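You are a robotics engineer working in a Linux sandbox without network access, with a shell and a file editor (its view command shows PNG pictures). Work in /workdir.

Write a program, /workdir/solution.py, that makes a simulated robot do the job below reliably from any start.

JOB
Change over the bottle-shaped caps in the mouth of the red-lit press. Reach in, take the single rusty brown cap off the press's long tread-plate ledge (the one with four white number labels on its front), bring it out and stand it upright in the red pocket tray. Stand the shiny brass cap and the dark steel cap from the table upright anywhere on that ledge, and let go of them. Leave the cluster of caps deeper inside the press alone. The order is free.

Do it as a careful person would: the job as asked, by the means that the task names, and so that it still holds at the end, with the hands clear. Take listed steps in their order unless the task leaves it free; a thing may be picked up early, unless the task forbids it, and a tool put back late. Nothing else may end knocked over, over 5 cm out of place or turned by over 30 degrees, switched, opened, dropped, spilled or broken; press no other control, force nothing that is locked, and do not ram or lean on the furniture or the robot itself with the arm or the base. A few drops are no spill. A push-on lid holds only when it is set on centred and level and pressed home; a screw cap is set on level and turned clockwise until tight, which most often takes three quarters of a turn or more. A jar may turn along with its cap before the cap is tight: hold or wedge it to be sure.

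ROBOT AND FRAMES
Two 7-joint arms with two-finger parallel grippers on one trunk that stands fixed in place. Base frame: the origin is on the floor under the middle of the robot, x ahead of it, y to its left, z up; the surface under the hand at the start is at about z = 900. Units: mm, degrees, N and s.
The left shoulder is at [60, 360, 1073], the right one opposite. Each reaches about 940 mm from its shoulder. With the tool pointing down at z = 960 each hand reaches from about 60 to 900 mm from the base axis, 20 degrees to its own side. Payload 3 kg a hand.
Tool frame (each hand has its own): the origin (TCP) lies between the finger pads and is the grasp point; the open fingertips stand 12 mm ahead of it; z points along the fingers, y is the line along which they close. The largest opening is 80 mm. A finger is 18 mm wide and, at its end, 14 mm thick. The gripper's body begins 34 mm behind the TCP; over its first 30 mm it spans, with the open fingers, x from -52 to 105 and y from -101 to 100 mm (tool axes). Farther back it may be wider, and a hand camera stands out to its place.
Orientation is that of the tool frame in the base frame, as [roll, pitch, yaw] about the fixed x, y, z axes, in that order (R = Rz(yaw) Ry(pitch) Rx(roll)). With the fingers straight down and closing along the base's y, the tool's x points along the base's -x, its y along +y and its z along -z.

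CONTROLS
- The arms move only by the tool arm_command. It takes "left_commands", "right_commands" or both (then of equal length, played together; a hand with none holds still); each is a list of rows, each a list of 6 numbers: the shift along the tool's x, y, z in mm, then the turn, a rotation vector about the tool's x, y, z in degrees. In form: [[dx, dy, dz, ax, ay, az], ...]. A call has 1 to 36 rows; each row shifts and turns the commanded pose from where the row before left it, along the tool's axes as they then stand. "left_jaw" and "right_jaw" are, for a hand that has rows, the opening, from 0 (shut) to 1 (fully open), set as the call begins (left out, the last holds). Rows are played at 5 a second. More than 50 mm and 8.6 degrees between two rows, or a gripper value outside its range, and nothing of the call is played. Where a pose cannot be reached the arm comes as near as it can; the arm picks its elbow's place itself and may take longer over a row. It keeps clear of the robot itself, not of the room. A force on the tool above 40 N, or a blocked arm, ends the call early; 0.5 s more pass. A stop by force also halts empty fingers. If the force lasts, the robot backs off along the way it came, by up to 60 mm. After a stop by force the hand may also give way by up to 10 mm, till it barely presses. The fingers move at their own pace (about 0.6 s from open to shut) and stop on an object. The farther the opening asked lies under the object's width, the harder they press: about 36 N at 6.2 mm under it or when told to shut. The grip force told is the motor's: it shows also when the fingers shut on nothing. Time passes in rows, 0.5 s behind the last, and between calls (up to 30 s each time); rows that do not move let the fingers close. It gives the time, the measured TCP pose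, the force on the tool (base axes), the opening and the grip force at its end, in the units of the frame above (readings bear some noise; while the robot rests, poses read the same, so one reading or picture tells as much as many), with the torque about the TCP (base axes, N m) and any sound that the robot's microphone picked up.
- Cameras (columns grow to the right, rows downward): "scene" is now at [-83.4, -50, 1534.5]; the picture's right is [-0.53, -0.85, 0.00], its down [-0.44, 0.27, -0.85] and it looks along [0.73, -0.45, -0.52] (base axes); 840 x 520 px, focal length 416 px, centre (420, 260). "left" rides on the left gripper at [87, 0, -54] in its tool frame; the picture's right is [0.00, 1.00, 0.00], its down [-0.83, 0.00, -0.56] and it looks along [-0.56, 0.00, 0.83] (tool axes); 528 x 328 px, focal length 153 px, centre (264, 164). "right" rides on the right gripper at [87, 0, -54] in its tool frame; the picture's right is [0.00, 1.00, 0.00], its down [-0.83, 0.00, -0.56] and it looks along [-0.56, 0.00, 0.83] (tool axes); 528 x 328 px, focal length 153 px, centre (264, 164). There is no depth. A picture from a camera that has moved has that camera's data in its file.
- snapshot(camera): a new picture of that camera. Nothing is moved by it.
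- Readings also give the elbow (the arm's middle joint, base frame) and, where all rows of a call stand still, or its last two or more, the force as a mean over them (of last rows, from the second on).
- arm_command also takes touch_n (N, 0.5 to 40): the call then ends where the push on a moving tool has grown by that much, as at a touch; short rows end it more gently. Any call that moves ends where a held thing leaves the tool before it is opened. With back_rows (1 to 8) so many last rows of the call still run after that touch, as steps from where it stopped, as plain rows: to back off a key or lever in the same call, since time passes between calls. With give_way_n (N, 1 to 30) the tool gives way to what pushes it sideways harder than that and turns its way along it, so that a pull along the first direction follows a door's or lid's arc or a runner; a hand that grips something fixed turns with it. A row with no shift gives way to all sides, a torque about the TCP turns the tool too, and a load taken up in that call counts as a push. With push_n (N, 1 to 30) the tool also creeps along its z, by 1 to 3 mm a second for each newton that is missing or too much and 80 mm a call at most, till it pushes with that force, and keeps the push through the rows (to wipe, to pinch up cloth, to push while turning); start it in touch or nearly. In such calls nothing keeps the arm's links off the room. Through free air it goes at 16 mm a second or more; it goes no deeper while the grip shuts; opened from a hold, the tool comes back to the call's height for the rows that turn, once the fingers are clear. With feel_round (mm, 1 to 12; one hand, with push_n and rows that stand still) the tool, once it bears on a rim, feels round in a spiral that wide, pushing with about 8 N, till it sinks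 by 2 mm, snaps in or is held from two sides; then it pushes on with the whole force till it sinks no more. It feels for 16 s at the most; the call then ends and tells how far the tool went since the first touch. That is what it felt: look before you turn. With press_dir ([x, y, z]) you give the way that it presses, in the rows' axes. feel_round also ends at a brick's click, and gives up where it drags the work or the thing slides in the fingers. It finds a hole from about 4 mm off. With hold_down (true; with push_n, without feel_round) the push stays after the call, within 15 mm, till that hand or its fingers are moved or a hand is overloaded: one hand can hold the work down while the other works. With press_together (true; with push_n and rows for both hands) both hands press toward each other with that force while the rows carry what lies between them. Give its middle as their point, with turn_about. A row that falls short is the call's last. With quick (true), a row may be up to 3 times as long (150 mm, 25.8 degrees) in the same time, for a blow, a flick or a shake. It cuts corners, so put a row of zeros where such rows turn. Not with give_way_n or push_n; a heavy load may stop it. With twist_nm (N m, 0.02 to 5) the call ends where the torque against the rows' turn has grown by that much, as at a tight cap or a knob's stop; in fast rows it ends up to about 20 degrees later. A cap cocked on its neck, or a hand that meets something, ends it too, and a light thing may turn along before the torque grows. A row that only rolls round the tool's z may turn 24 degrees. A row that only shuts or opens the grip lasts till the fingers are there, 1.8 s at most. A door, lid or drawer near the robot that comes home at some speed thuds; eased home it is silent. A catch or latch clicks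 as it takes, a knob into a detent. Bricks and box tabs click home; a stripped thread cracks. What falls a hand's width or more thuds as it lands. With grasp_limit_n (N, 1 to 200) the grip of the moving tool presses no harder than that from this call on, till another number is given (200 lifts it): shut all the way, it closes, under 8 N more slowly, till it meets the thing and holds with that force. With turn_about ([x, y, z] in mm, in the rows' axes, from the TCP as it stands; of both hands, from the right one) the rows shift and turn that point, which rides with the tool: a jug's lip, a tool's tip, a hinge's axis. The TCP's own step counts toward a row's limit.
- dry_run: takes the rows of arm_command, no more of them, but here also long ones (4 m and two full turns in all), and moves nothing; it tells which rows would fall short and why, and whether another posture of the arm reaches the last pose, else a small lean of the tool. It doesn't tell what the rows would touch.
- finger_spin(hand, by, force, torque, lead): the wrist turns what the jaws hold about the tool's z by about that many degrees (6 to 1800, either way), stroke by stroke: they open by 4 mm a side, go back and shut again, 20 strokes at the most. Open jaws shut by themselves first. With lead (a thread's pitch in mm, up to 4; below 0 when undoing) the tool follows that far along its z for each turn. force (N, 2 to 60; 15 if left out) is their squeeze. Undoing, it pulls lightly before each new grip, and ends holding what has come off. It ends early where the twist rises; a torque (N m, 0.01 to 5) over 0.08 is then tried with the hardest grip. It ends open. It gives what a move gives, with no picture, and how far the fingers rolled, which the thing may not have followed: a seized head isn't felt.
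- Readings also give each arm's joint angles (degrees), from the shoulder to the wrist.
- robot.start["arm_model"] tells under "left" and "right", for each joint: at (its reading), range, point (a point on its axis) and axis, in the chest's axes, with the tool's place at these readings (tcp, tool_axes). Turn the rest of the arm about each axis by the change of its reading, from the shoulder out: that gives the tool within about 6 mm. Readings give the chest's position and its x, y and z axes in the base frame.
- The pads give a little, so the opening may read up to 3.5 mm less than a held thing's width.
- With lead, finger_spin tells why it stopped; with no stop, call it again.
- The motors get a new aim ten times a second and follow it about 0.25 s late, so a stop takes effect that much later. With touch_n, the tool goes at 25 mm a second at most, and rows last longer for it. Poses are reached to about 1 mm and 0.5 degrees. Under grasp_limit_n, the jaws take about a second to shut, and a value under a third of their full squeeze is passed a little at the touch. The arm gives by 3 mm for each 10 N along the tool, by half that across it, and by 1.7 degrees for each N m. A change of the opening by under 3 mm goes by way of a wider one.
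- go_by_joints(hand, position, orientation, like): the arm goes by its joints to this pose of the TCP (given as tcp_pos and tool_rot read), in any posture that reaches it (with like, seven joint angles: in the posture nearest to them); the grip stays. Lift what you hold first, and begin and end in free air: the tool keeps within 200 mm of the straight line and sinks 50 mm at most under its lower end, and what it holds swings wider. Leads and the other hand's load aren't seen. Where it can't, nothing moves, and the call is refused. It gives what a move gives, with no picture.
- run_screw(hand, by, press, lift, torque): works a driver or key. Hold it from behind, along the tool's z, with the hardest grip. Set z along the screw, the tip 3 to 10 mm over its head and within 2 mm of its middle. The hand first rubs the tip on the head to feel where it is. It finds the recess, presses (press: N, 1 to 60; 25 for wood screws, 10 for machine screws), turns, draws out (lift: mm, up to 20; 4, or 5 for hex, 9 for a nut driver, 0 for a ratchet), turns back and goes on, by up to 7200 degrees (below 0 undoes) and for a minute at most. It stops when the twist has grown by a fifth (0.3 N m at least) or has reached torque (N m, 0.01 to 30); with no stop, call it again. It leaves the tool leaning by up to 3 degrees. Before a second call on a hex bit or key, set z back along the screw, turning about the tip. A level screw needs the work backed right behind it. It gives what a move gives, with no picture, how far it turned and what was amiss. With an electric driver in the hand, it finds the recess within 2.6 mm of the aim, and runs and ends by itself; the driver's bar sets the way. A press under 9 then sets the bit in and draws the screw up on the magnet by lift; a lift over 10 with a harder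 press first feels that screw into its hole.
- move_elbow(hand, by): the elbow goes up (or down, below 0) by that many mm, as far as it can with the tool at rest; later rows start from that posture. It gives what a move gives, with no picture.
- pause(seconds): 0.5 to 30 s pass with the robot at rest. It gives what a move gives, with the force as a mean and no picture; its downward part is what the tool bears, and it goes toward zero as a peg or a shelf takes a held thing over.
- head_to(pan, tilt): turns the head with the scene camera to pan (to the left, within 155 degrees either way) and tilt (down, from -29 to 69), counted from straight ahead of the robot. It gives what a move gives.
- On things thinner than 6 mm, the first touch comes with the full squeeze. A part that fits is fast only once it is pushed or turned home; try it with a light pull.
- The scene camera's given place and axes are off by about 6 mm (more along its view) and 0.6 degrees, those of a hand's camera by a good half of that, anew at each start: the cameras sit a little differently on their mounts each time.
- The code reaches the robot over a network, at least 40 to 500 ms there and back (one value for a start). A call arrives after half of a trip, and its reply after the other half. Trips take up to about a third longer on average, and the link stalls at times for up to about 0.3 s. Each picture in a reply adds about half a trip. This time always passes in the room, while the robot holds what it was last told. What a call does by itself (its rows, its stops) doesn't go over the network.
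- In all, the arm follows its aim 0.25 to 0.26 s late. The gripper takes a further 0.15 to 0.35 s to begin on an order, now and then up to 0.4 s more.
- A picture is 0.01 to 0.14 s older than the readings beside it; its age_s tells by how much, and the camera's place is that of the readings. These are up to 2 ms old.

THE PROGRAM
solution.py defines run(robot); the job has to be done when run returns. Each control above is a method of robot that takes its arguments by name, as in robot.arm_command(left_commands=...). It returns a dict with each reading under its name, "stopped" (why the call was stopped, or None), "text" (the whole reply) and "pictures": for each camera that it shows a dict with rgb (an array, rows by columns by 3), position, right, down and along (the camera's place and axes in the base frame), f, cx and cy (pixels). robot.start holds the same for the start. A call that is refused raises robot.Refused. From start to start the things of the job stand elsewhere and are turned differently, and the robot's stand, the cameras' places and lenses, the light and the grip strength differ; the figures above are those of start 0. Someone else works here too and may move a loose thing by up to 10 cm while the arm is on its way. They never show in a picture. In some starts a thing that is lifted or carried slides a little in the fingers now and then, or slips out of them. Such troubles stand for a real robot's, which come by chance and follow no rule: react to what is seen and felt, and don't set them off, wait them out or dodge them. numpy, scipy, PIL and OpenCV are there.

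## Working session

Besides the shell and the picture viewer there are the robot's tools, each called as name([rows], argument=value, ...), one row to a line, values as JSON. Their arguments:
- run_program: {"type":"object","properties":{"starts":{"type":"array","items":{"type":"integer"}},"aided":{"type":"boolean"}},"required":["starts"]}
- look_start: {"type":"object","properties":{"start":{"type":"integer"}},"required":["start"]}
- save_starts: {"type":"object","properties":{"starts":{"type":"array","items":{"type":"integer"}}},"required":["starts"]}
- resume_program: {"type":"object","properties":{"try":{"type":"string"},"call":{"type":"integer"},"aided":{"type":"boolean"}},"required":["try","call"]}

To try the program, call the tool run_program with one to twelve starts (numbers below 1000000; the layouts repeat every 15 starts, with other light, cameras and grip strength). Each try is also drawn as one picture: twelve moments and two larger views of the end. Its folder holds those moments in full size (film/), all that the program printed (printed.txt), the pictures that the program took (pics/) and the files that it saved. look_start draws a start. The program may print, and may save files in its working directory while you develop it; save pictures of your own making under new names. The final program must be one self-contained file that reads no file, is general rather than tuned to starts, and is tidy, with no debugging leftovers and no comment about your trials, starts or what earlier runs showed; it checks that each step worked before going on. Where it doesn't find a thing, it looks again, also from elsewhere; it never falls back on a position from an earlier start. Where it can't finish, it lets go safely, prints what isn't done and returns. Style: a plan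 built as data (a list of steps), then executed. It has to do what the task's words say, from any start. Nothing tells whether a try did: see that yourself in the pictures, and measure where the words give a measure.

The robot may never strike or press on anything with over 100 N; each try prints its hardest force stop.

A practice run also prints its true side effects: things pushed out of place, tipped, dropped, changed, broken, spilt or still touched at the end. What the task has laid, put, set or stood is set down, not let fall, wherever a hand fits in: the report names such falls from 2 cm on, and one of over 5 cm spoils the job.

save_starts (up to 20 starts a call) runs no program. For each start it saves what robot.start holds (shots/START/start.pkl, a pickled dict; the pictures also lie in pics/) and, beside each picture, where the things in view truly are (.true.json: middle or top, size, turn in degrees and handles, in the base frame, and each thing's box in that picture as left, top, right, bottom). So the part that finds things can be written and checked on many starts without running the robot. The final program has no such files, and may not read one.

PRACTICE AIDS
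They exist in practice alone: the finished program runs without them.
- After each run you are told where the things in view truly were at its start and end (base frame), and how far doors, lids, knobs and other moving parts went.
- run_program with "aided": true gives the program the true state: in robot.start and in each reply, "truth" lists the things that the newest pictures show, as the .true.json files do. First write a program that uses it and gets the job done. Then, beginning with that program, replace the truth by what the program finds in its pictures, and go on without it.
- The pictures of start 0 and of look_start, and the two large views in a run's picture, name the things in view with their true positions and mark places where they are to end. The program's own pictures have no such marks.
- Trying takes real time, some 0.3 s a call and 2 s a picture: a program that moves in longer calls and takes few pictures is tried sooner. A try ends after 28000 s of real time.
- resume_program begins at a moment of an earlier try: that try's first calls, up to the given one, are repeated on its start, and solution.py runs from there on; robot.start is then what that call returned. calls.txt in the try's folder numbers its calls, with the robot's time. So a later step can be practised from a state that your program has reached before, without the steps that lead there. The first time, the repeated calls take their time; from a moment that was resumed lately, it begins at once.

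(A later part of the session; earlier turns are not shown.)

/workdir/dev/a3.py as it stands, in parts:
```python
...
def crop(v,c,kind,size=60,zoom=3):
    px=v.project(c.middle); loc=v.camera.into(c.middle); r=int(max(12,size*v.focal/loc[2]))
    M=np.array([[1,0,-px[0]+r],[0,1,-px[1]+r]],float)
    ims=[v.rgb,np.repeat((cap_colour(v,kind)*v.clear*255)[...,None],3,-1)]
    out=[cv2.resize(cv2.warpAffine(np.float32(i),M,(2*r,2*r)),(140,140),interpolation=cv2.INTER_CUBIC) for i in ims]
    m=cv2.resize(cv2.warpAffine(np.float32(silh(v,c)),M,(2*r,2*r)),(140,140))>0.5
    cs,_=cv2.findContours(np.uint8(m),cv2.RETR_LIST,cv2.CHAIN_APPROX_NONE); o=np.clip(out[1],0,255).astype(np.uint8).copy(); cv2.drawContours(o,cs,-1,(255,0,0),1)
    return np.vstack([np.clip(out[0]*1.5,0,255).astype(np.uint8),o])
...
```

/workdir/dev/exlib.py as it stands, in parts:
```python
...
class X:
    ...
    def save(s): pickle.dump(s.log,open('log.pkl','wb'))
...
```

run_program(starts=[400,401,402,403,404,405,406,407,408,409,410,411])

```text
start 400: the program ran to its end; ended at 179 s after 102 calls; force stops 0; side effects: none; picture: runs/026_start400/film.png
truly, at the start (base frame, mm): rusty cap middle [835.0, -330.0, 1205.0], turned -90.0 degrees; pocket tray middle [279.0, -330.0, 915.0], turned -90.0 degrees; brass master cap middle [267.0, -120.0, 939.0], turned -131.0 degrees; tread plate ledge top [855.0, 0.0, 1166.0], turned -90.0 degrees; stock steel cap middle [311.0, 36.0, 939.0], turned 28.0 degrees; right start button middle [485.0, -255.0, 962.0], slid to -0.0 (shut 0.0, open 4.0)
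truly, at the end (base frame, mm): rusty cap middle [311.0, -394.0, 945.0], turned 125.0 degrees; pocket tray middle [279.0, -330.0, 915.0], turned -90.0 degrees; brass master cap middle [826.0, -98.0, 1205.0], turned -79.0 degrees; tread plate ledge top [855.0, 0.0, 1166.0], turned -90.0 degrees; stock steel cap middle [827.0, -250.0, 1205.0], turned 28.0 degrees; right start button middle [485.0, -255.0, 962.0], slid to -0.0 (shut 0.0, open 4.0); pocket tray middle [477.0, -460.0, 915.0], turned -93.0 degrees; scouring sponge middle [459.0, -110.0, 916.0]
truly, parts that move: right start button slides from 0 (shut) to 4 (open) mm: -0 at the start, -0 to -0 on the way, -0 at the end; gauge plunger slides from 0 (shut) to 32 (open) mm: -0 at the start, -0 to -0 on the way, -0 at the end; parts scale tare button slides from 0 (shut) to 2 (open) mm: -0 at the start, -0 to -0 on the way, -0 at the end; right pin carriage slides from 0 (shut) to 485 (open) mm: 215 at the start, 215 to 215 on the way, 215 at the end; left start button slides from 0 (shut) to 4 (open) mm: -0 at the start, -0 to -0 on the way, -0 at the end; inner right press ram slides from 0 (shut) to 92 (open) mm: 0.1 at the start, 0.1 to 0.1 on the way, 0.1 at the end
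All three caps stand in their places.

start 401: the program ran to its end; ended at 186 s after 99 calls; force stops 0; side effects: none; picture: runs/026_start401/film.png
truly, at the start (base frame, mm): rusty cap middle [912.0, -269.0, 1205.0], turned 46.0 degrees; pocket tray middle [282.0, -280.0, 915.0], turned -90.0 degrees; brass master cap middle [278.0, -72.0, 939.0], turned -82.0 degrees; tread plate ledge top [905.0, 50.0, 1166.0], turned -90.0 degrees; stock steel cap middle [302.0, 102.0, 939.0], turned 37.0 degrees
truly, at the end (base frame, mm): rusty cap middle [312.0, -344.0, 945.0], turned -83.0 degrees; pocket tray middle [282.0, -280.0, 915.0], turned -90.0 degrees; brass master cap middle [875.0, -49.0, 1205.0], turned -32.0 degrees; tread plate ledge top [905.0, 50.0, 1166.0], turned -90.0 degrees; stock steel cap middle [876.0, -198.0, 1205.0], turned 36.0 degrees; right start button middle [535.0, -205.0, 962.0], slid to -0.0 (shut 0.0, open 4.0); pocket tray middle [480.0, -410.0, 915.0], turned -93.0 degrees; gauge plunger middle [295.0, -690.0, 1152.0], slid to -0.0 (shut 0.0, open 32.0); scouring sponge middle [462.0, -60.0, 916.0]
truly, parts that move: gauge plunger slides from 0 (shut) to 32 (open) mm: -0 at the start, -0 to -0 on the way, -0 at the end; right start button slides from 0 (shut) to 4 (open) mm: -0 at the start, -0 to -0 on the way, -0 at the end; right pin carriage slides from 0 (shut) to 485 (open) mm: 215 at the start, 215 to 215 on the way, 215 at the end; parts scale tare button slides from 0 (shut) to 2 (open) mm: -0 at the start, -0 to -0 on the way, -0 at the end; left start button slides from 0 (shut) to 4 (open) mm: -0 at the start, -0 to -0 on the way, -0 at the end
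All three caps stand in their places.

start 402: the program ran to its end; ended at 316 s after 182 calls; force stops 0; side effects: none; picture: runs/026_start402/film.png
truly, at the start (base frame, mm): rusty cap middle [879.0, -421.0, 1205.0], turned -102.0 degrees; pocket tray middle [377.0, -430.0, 915.0], turned -90.0 degrees; brass master cap middle [347.0, -255.0, 939.0], turned -112.0 degrees; tread plate ledge top [855.0, -100.0, 1166.0], turned -90.0 degrees; stock steel cap middle [406.0, -75.0, 939.0], turned 64.0 degrees; right start button middle [485.0, -355.0, 962.0], slid to -0.0 (shut 0.0, open 4.0)
truly, at the end (base frame, mm): rusty cap middle [346.0, -495.0, 945.0], turned 119.0 degrees; pocket tray middle [377.0, -430.0, 915.0], turned -90.0 degrees; brass master cap middle [827.0, -149.0, 1205.0], turned -36.0 degrees; tread plate ledge top [855.0, -100.0, 1166.0], turned -90.0 degrees; stock steel cap middle [824.0, -325.0, 1205.0], turned 99.0 degrees; right start button middle [485.0, -355.0, 962.0], slid to -0.0 (shut 0.0, open 4.0); scouring sponge middle [557.0, -210.0, 916.0]; pocket tray middle [575.0, -560.0, 915.0], turned -93.0 degrees
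truly, parts that move: right start button slides from 0 (shut) to 4 (open) mm: -0 at the start, -0 to -0 on the way, -0 at the end; gauge plunger slides from 0 (shut) to 32 (open) mm: -0 at the start, -0 to -0 on the way, -0 at the end; parts scale tare button slides from 0 (shut) to 2 (open) mm: -0 at the start, -0 to -0 on the way, -0 at the end; right pin carriage slides from 0 (shut) to 485 (open) mm: 215 at the start, 215 to 215 on the way, 215 at the end; right press ram slides from 0 (shut) to 92 (open) mm: 0.1 at the start, 0.1 to 0.1 on the way, 0.1 at the end; left start button slides from 0 (shut) to 4 (open) mm: -0 at the start, -0 to -0 on the way, -0 at the end
stand the rusty cap in the tray: the fingers are empty
stand the rusty cap in the tray: the fingers are empty
stand the steel cap on the ledge: the fingers are empty
stand the brass cap on the ledge: the fingers are empty
All three caps stand in their places.

start 403: the program ran to its end; ended at 212 s after 102 calls; force stops 0; side effects: none; picture: runs/026_start403/film.png
truly, at the start (base frame, mm): rusty cap middle [867.0, -273.0, 1205.0], turned -105.0 degrees; pocket tray middle [325.0, -280.0, 915.0], turned -90.0 degrees; brass master cap middle [289.0, -107.0, 939.0], turned 159.0 degrees; tread plate ledge top [905.0, 50.0, 1166.0], turned -90.0 degrees; stock steel cap middle [335.0, 203.0, 939.0], turned -154.0 degrees; right start button middle [535.0, -205.0, 962.0], slid to -0.0 (shut 0.0, open 4.0)
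truly, at the end (base frame, mm): rusty cap middle [357.0, -343.0, 945.0], turned 87.0 degrees; pocket tray middle [325.0, -280.0, 915.0], turned -90.0 degrees; brass master cap middle [873.0, -51.0, 1205.0], turned -123.0 degrees; tread plate ledge top [905.0, 50.0, 1166.0], turned -90.0 degrees; stock steel cap middle [874.0, -198.0, 1205.0], turned -153.0 degrees; right start button middle [535.0, -205.0, 962.0], slid to -0.0 (shut 0.0, open 4.0); pocket tray middle [523.0, -410.0, 915.0], turned -93.0 degrees; gauge plunger middle [295.0, -690.0, 1152.0], slid to -0.0 (shut 0.0, open 32.0); scouring sponge middle [505.0, -60.0, 916.0]
truly, parts that move: right start button slides from 0 (shut) to 4 (open) mm: -0 at the start, -0 to -0 on the way, -0 at the end; gauge plunger slides from 0 (shut) to 32 (open) mm: -0 at the start, -0 to -0 on the way, -0 at the end; parts scale tare button slides from 0 (shut) to 2 (open) mm: -0 at the start, -0 to -0 on the way, -0 at the end; right pin carriage slides from 0 (shut) to 485 (open) mm: 215 at the start, 215 to 215 on the way, 215 at the end; left start button slides from 0 (shut) to 4 (open) mm: -0 at the start, -0 to -0 on the way, -0 at the end
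All three caps stand in their places.

start 404: the program ran to its end; ended at 183 s after 104 calls; force stops 0; side effects: none; picture: runs/026_start404/film.png
truly, at the start (base frame, mm): rusty cap middle [875.0, -361.0, 1205.0], turned 91.0 degrees; pocket tray middle [369.0, -380.0, 915.0], turned -90.0 degrees; brass master cap middle [368.0, -216.0, 939.0], turned -4.0 degrees; tread plate ledge top [855.0, -50.0, 1166.0], turned -90.0 degrees; stock steel cap middle [385.0, -87.0, 939.0], turned 51.0 degrees; left start button middle [485.0, 205.0, 962.0], slid to -0.0 (shut 0.0, open 4.0); right start button middle [485.0, -305.0, 962.0], slid to -0.0 (shut 0.0, open 4.0)
truly, at the end (base frame, mm): rusty cap middle [335.0, -443.0, 945.0], turned -74.0 degrees; pocket tray middle [369.0, -380.0, 915.0], turned -90.0 degrees; brass master cap middle [824.0, -149.0, 1205.0], turned 67.0 degrees; tread plate ledge top [855.0, -50.0, 1166.0], turned -90.0 degrees; stock steel cap middle [825.0, -301.0, 1205.0], turned 80.0 degrees; right start button middle [485.0, -305.0, 962.0], slid to -0.0 (shut 0.0, open 4.0); pocket tray middle [567.0, -510.0, 915.0], turned -93.0 degrees; scouring sponge middle [549.0, -160.0, 916.0]
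truly, parts that move: left start button slides from 0 (shut) to 4 (open) mm: -0 at the start, -0 to -0 on the way, -0 at the end; right start button slides from 0 (shut) to 4 (open) mm: -0 at the start, -0 to -0 on the way, -0 at the end; gauge plunger slides from 0 (shut) to 32 (open) mm: -0 at the start, -0 to -0 on the way, -0 at the end; parts scale tare button slides from 0 (shut) to 2 (open) mm: -0 at the start, -0 to -0 on the way, -0 at the end; right pin carriage slides from 0 (shut) to 485 (open) mm: 215 at the start, 215 to 215 on the way, 215 at the end; right press ram slides from 0 (shut) to 92 (open) mm: 0.1 at the start, 0.1 to 0.1 on the way, 0.1 at the end
All three caps stand in their places.

start 405: the program ran to its end; ended at 255 s after 148 calls; force stops 0; side effects: none; picture: runs/026_start405/film.png
truly, at the start (base frame, mm): rusty cap middle [953.0, -471.0, 1205.0], turned -89.0 degrees; pocket tray middle [415.0, -480.0, 915.0], turned -90.0 degrees; brass master cap middle [376.0, -324.0, 939.0], turned 42.0 degrees; tread plate ledge top [905.0, -150.0, 1166.0], turned -90.0 degrees; stock steel cap middle [418.0, -185.0, 939.0], turned 136.0 degrees
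truly, at the end (base frame, mm): rusty cap middle [383.0, -542.0, 945.0], turned 116.0 degrees; pocket tray middle [415.0, -480.0, 915.0], turned -90.0 degrees; brass master cap middle [874.0, -201.0, 1205.0], turned 112.0 degrees; tread plate ledge top [905.0, -150.0, 1166.0], turned -90.0 degrees; stock steel cap middle [874.0, -351.0, 1205.0], turned 170.0 degrees; right start button middle [535.0, -405.0, 962.0], slid to -0.0 (shut 0.0, open 4.0); scouring sponge middle [595.0, -260.0, 916.0]; pocket tray middle [613.0, -610.0, 915.0], turned -93.0 degrees
truly, parts that move: right start button slides from 0 (shut) to 4 (open) mm: -0 at the start, -0 to -0 on the way, -0 at the end; gauge plunger slides from 0 (shut) to 32 (open) mm: -0 at the start, -0 to -0 on the way, -0 at the end; parts scale tare button slides from 0 (shut) to 2 (open) mm: -0 at the start, -0 to -0 on the way, -0 at the end; right pin carriage slides from 0 (shut) to 485 (open) mm: 215 at the start, 215 to 215 on the way, 215 at the end; right press ram slides from 0 (shut) to 92 (open) mm: 0.1 at the start, 0.1 to 0.1 on the way, 0.1 at the end; left start button slides from 0 (shut) to 4 (open) mm: -0 at the start, -0 to -0 on the way, -0 at the end
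stand the steel cap on the ledge: the fingers are empty
stand the brass cap on the ledge: the fingers are empty
All three caps stand in their places.

start 406: the program ran to its end; ended at 194 s after 104 calls; force stops 0; side effects: none; picture: runs/026_start406/film.png
truly, at the start (base frame, mm): rusty cap middle [892.0, -364.0, 1205.0], turned -46.0 degrees; pocket tray middle [317.0, -380.0, 915.0], turned -90.0 degrees; brass master cap middle [322.0, -202.0, 939.0], turned 148.0 degrees; tread plate ledge top [905.0, -50.0, 1166.0], turned -90.0 degrees; stock steel cap middle [347.0, 22.0, 939.0], turned 49.0 degrees; right start button middle [535.0, -305.0, 962.0], slid to -0.0 (shut 0.0, open 4.0)
truly, at the end (base frame, mm): rusty cap middle [349.0, -442.0, 945.0], turned 168.0 degrees; pocket tray middle [317.0, -380.0, 915.0], turned -90.0 degrees; brass master cap middle [874.0, -147.0, 1205.0], turned -143.0 degrees; tread plate ledge top [905.0, -50.0, 1166.0], turned -90.0 degrees; stock steel cap middle [875.0, -299.0, 1205.0], turned 48.0 degrees; right start button middle [535.0, -305.0, 962.0], slid to -0.0 (shut 0.0, open 4.0); pocket tray middle [515.0, -510.0, 915.0], turned -93.0 degrees; scouring sponge middle [497.0, -160.0, 916.0]
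truly, parts that move: right start button slides from 0 (shut) to 4 (open) mm: -0 at the start, -0 to -0 on the way, -0 at the end; parts scale tare button slides from 0 (shut) to 2 (open) mm: -0 at the start, -0 to -0 on the way, -0 at the end; right pin carriage slides from 0 (shut) to 485 (open) mm: 215 at the start, 215 to 215 on the way, 215 at the end; left start button slides from 0 (shut) to 4 (open) mm: -0 at the start, -0 to -0 on the way, -0 at the end
All three caps stand in their places.

start 407: the program ran to its end; ended at 185 s after 101 calls; force stops 0; side effects: none; picture: runs/026_start407/film.png
truly, at the start (base frame, mm): rusty cap middle [817.0, -343.0, 1205.0], turned -140.0 degrees; pocket tray middle [252.0, -330.0, 915.0], turned -90.0 degrees; brass master cap middle [268.0, -116.0, 939.0], turned 3.0 degrees; tread plate ledge top [855.0, 0.0, 1166.0], turned -90.0 degrees; stock steel cap middle [288.0, 16.0, 939.0], turned 164.0 degrees; right start button middle [485.0, -255.0, 962.0], slid to -0.0 (shut 0.0, open 4.0)
truly, at the end (base frame, mm): rusty cap middle [284.0, -393.0, 945.0], turned 50.0 degrees; pocket tray middle [252.0, -330.0, 915.0], turned -90.0 degrees; brass master cap middle [824.0, -102.0, 1205.0], turned 41.0 degrees; tread plate ledge top [855.0, 0.0, 1166.0], turned -90.0 degrees; stock steel cap middle [826.0, -250.0, 1205.0], turned 175.0 degrees; right start button middle [485.0, -255.0, 962.0], slid to -0.0 (shut 0.0, open 4.0); pocket tray middle [450.0, -460.0, 915.0], turned -93.0 degrees; scouring sponge middle [432.0, -110.0, 916.0]
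truly, parts that move: right start button slides from 0 (shut) to 4 (open) mm: -0 at the start, -0 to -0 on the way, -0 at the end; parts scale tare button slides from 0 (shut) to 2 (open) mm: -0 at the start, -0 to -0 on the way, -0 at the end; right pin carriage slides from 0 (shut) to 485 (open) mm: 215 at the start, 215 to 215 on the way, 215 at the end; left start button slides from 0 (shut) to 4 (open) mm: -0 at the start, -0 to -0 on the way, -0 at the end
All three caps stand in their places.

start 408: the program ran to its end; ended at 180 s after 103 calls; force stops 0; side effects: none; picture: runs/026_start408/film.png
truly, at the start (base frame, mm): rusty cap middle [880.0, -410.0, 1205.0], turned -14.0 degrees; pocket tray middle [346.0, -430.0, 915.0], turned -90.0 degrees; brass master cap middle [311.0, -165.0, 939.0], turned -63.0 degrees; tread plate ledge top [855.0, -100.0, 1166.0], turned -90.0 degrees; stock steel cap middle [354.0, -22.0, 939.0], turned -49.0 degrees; left start button middle [485.0, 155.0, 962.0], slid to -0.0 (shut 0.0, open 4.0)
truly, at the end (base frame, mm): rusty cap middle [378.0, -496.0, 945.0], turned -139.0 degrees; pocket tray middle [346.0, -430.0, 915.0], turned -90.0 degrees; brass master cap middle [825.0, -200.0, 1205.0], turned -3.0 degrees; tread plate ledge top [855.0, -100.0, 1166.0], turned -90.0 degrees; stock steel cap middle [825.0, -349.0, 1205.0], turned -29.0 degrees; right start button middle [485.0, -355.0, 962.0], slid to -0.0 (shut 0.0, open 4.0); scouring sponge middle [526.0, -210.0, 916.0]; pocket tray middle [544.0, -560.0, 915.0], turned -93.0 degrees
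truly, parts that move: left start button slides from 0 (shut) to 4 (open) mm: -0 at the start, -0 to -0 on the way, -0 at the end; right start button slides from 0 (shut) to 4 (open) mm: -0 at the start, -0 to -0 on the way, -0 at the end; gauge plunger slides from 0 (shut) to 32 (open) mm: -0 at the start, -0 to -0 on the way, -0 at the end; parts scale tare button slides from 0 (shut) to 2 (open) mm: -0 at the start, -0 to -0 on the way, -0 at the end; right pin carriage slides from 0 (shut) to 485 (open) mm: 215 at the start, 215 to 215 on the way, 215 at the end; right press ram slides from 0 (shut) to 92 (open) mm: 0.1 at the start, 0.1 to 0.1 on the way, 0.1 at the end; inner right press ram slides from 0 (shut) to 92 (open) mm: 0.1 at the start, 0.1 to 0.1 on the way, 0.1 at the end
All three caps stand in their places.

start 409: the program ran to its end; ended at 269 s after 148 calls; force stops 0; side effects: none; picture: runs/026_start409/film.png
truly, at the start (base frame, mm): rusty cap middle [895.0, -418.0, 1205.0], turned -116.0 degrees; pocket tray middle [287.0, -430.0, 915.0], turned -90.0 degrees; brass master cap middle [283.0, -273.0, 939.0], turned -45.0 degrees; tread plate ledge top [855.0, -100.0, 1166.0], turned -90.0 degrees; stock steel cap middle [320.0, -11.0, 939.0], turned -152.0 degrees; left start button middle [485.0, 155.0, 962.0], slid to -0.0 (shut 0.0, open 4.0)
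truly, at the end (base frame, mm): rusty cap middle [317.0, -494.0, 945.0], turned 87.0 degrees; pocket tray middle [287.0, -430.0, 915.0], turned -90.0 degrees; brass master cap middle [827.0, -199.0, 1205.0], turned 72.0 degrees; tread plate ledge top [855.0, -100.0, 1166.0], turned -90.0 degrees; stock steel cap middle [826.0, -350.0, 1205.0], turned -135.0 degrees; right start button middle [485.0, -355.0, 962.0], slid to -0.0 (shut 0.0, open 4.0); scouring sponge middle [467.0, -210.0, 916.0]; pocket tray middle [485.0, -560.0, 915.0], turned -93.0 degrees
truly, parts that move: left start button slides from 0 (shut) to 4 (open) mm: -0 at the start, -0 to -0 on the way, -0 at the end; right start button slides from 0 (shut) to 4 (open) mm: -0 at the start, -0 to -0 on the way, -0 at the end; gauge plunger slides from 0 (shut) to 32 (open) mm: -0 at the start, -0 to -0 on the way, -0 at the end; parts scale tare button slides from 0 (shut) to 2 (open) mm: -0 at the start, -0 to -0 on the way, -0 at the end; right pin carriage slides from 0 (shut) to 485 (open) mm: 215 at the start, 215 to 215 on the way, 215 at the end
stand the brass cap on the ledge: the fingers are empty
All three caps stand in their places.

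start 410: the program ran to its end; ended at 477 s after 249 calls; force stops 0; side effects: none; picture: runs/026_start410/film.png
truly, at the start (base frame, mm): rusty cap middle [829.0, -411.0, 1205.0], turned 97.0 degrees; pocket tray middle [363.0, -430.0, 915.0], turned -90.0 degrees; brass master cap middle [365.0, -223.0, 939.0], turned 78.0 degrees; tread plate ledge top [855.0, -100.0, 1166.0], turned -90.0 degrees; stock steel cap middle [388.0, -112.0, 939.0], turned 34.0 degrees; left start button middle [485.0, 155.0, 962.0], slid to -0.0 (shut 0.0, open 4.0)
truly, at the end (base frame, mm): rusty cap middle [397.0, -492.0, 945.0], turned 54.0 degrees; pocket tray middle [363.0, -430.0, 915.0], turned -90.0 degrees; brass master cap middle [824.0, -200.0, 1205.0], turned -31.0 degrees; tread plate ledge top [855.0, -100.0, 1166.0], turned -90.0 degrees; stock steel cap middle [825.0, -349.0, 1205.0], turned -178.0 degrees; right start button middle [485.0, -355.0, 962.0], slid to -0.0 (shut 0.0, open 4.0); scouring sponge middle [543.0, -210.0, 916.0]; pocket tray middle [561.0, -560.0, 915.0], turned -93.0 degrees
truly, parts that move: left start button slides from 0 (shut) to 4 (open) mm: -0 at the start, -0 to -0 on the way, -0 at the end; right start button slides from 0 (shut) to 4 (open) mm: -0 at the start, -0 to -0 on the way, -0 at the end; gauge plunger slides from 0 (shut) to 32 (open) mm: -0 at the start, -0 to -0 on the way, -0 at the end; parts scale tare button slides from 0 (shut) to 2 (open) mm: -0 at the start, -0 to -0 on the way, -0 at the end; right pin carriage slides from 0 (shut) to 485 (open) mm: 215 at the start, 215 to 215 on the way, 215 at the end
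stand the rusty cap in the tray: the fingers are empty
stand the rusty cap in the tray: the fingers are empty
stand the steel cap on the ledge: the fingers are empty
stand the brass cap on the ledge: the fingers are empty
stand the brass cap on the ledge: the fingers are empty
stand the brass cap on the ledge: the fingers are empty
All three caps stand in their places.

start 411: the program ran to its end; ended at 191 s after 107 calls; force stops 0; side effects: none; picture: runs/026_start411/film.png
truly, at the start (base frame, mm): rusty cap middle [905.0, 313.0, 1205.0], turned -112.0 degrees; pocket tray middle [316.0, 320.0, 915.0], turned -90.0 degrees; brass master cap middle [298.0, 488.0, 939.0], turned 33.0 degrees; tread plate ledge top [905.0, 650.0, 1166.0], turned -90.0 degrees; stock steel cap middle [339.0, 584.0, 939.0], turned -177.0 degrees; gauge plunger middle [295.0, -90.0, 1152.0], slid to -0.0 (shut 0.0, open 32.0)
truly, at the end (base frame, mm): rusty cap middle [348.0, 257.0, 945.0], turned 23.0 degrees; pocket tray middle [316.0, 320.0, 915.0], turned -90.0 degrees; brass master cap middle [872.0, 525.0, 1205.0], turned 132.0 degrees; tread plate ledge top [905.0, 650.0, 1166.0], turned -90.0 degrees; stock steel cap middle [874.0, 374.0, 1205.0], turned -128.0 degrees; right start button middle [535.0, 395.0, 962.0], slid to -0.0 (shut 0.0, open 4.0); pocket tray middle [514.0, 190.0, 915.0], turned -93.0 degrees; scouring sponge middle [496.0, 540.0, 916.0]
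truly, parts that move: gauge plunger slides from 0 (shut) to 32 (open) mm: -0 at the start, -0 to -0 on the way, -0 at the end; right start button slides from 0 (shut) to 4 (open) mm: -0 at the start, -0 to -0 on the way, -0 at the end; parts scale tare button slides from 0 (shut) to 2 (open) mm: -0 at the start, -0 to -0 on the way, -0 at the end; right pin carriage slides from 0 (shut) to 485 (open) mm: 215 at the start, 215 to 215 on the way, 215 at the end; right press ram slides from 0 (shut) to 92 (open) mm: 0.1 at the start, 0.1 to 0.1 on the way, 0.1 at the end; left start button slides from 0 (shut) to 4 (open) mm: -0 at the start, -0 to -0 on the way, -0 at the end
All three caps stand in their places.
```

```bash
cd /workdir/dev; cp -r src src_026; cp /workdir/solution.py solution_026.py; cmp /workdir/solution.py /workdir/runs/026_start400/solution.py && echo same
ls /workdir/runs/026_start400/film
python - <<'P'
from PIL import Image, ImageDraw
ims=[]
for s in range(400,412):
    im=Image.open(f'/workdir/runs/026_start{s}/film.png').convert('RGB'); w,h=im.size
    im=im.crop((0,600,w,h)).resize((800,250)); ImageDraw.Draw(im).text((4,4),str(s),fill='yellow'); ims.append(im)
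out=Image.new('RGB',(1600,1500))
for k,im in enumerate(ims): out.paste(im,(800*(k%2),250*(k//2)))
out.save('/tmp/ends026.png')
P
```

```text
same
00_0s.png
01_10s.png
02_31s.png
03_45s.png
04_55s.png
05_66s.png
06_86s.png
07_97s.png
08_116s.png
09_134s.png
10_161s.png
11_179s.png
```

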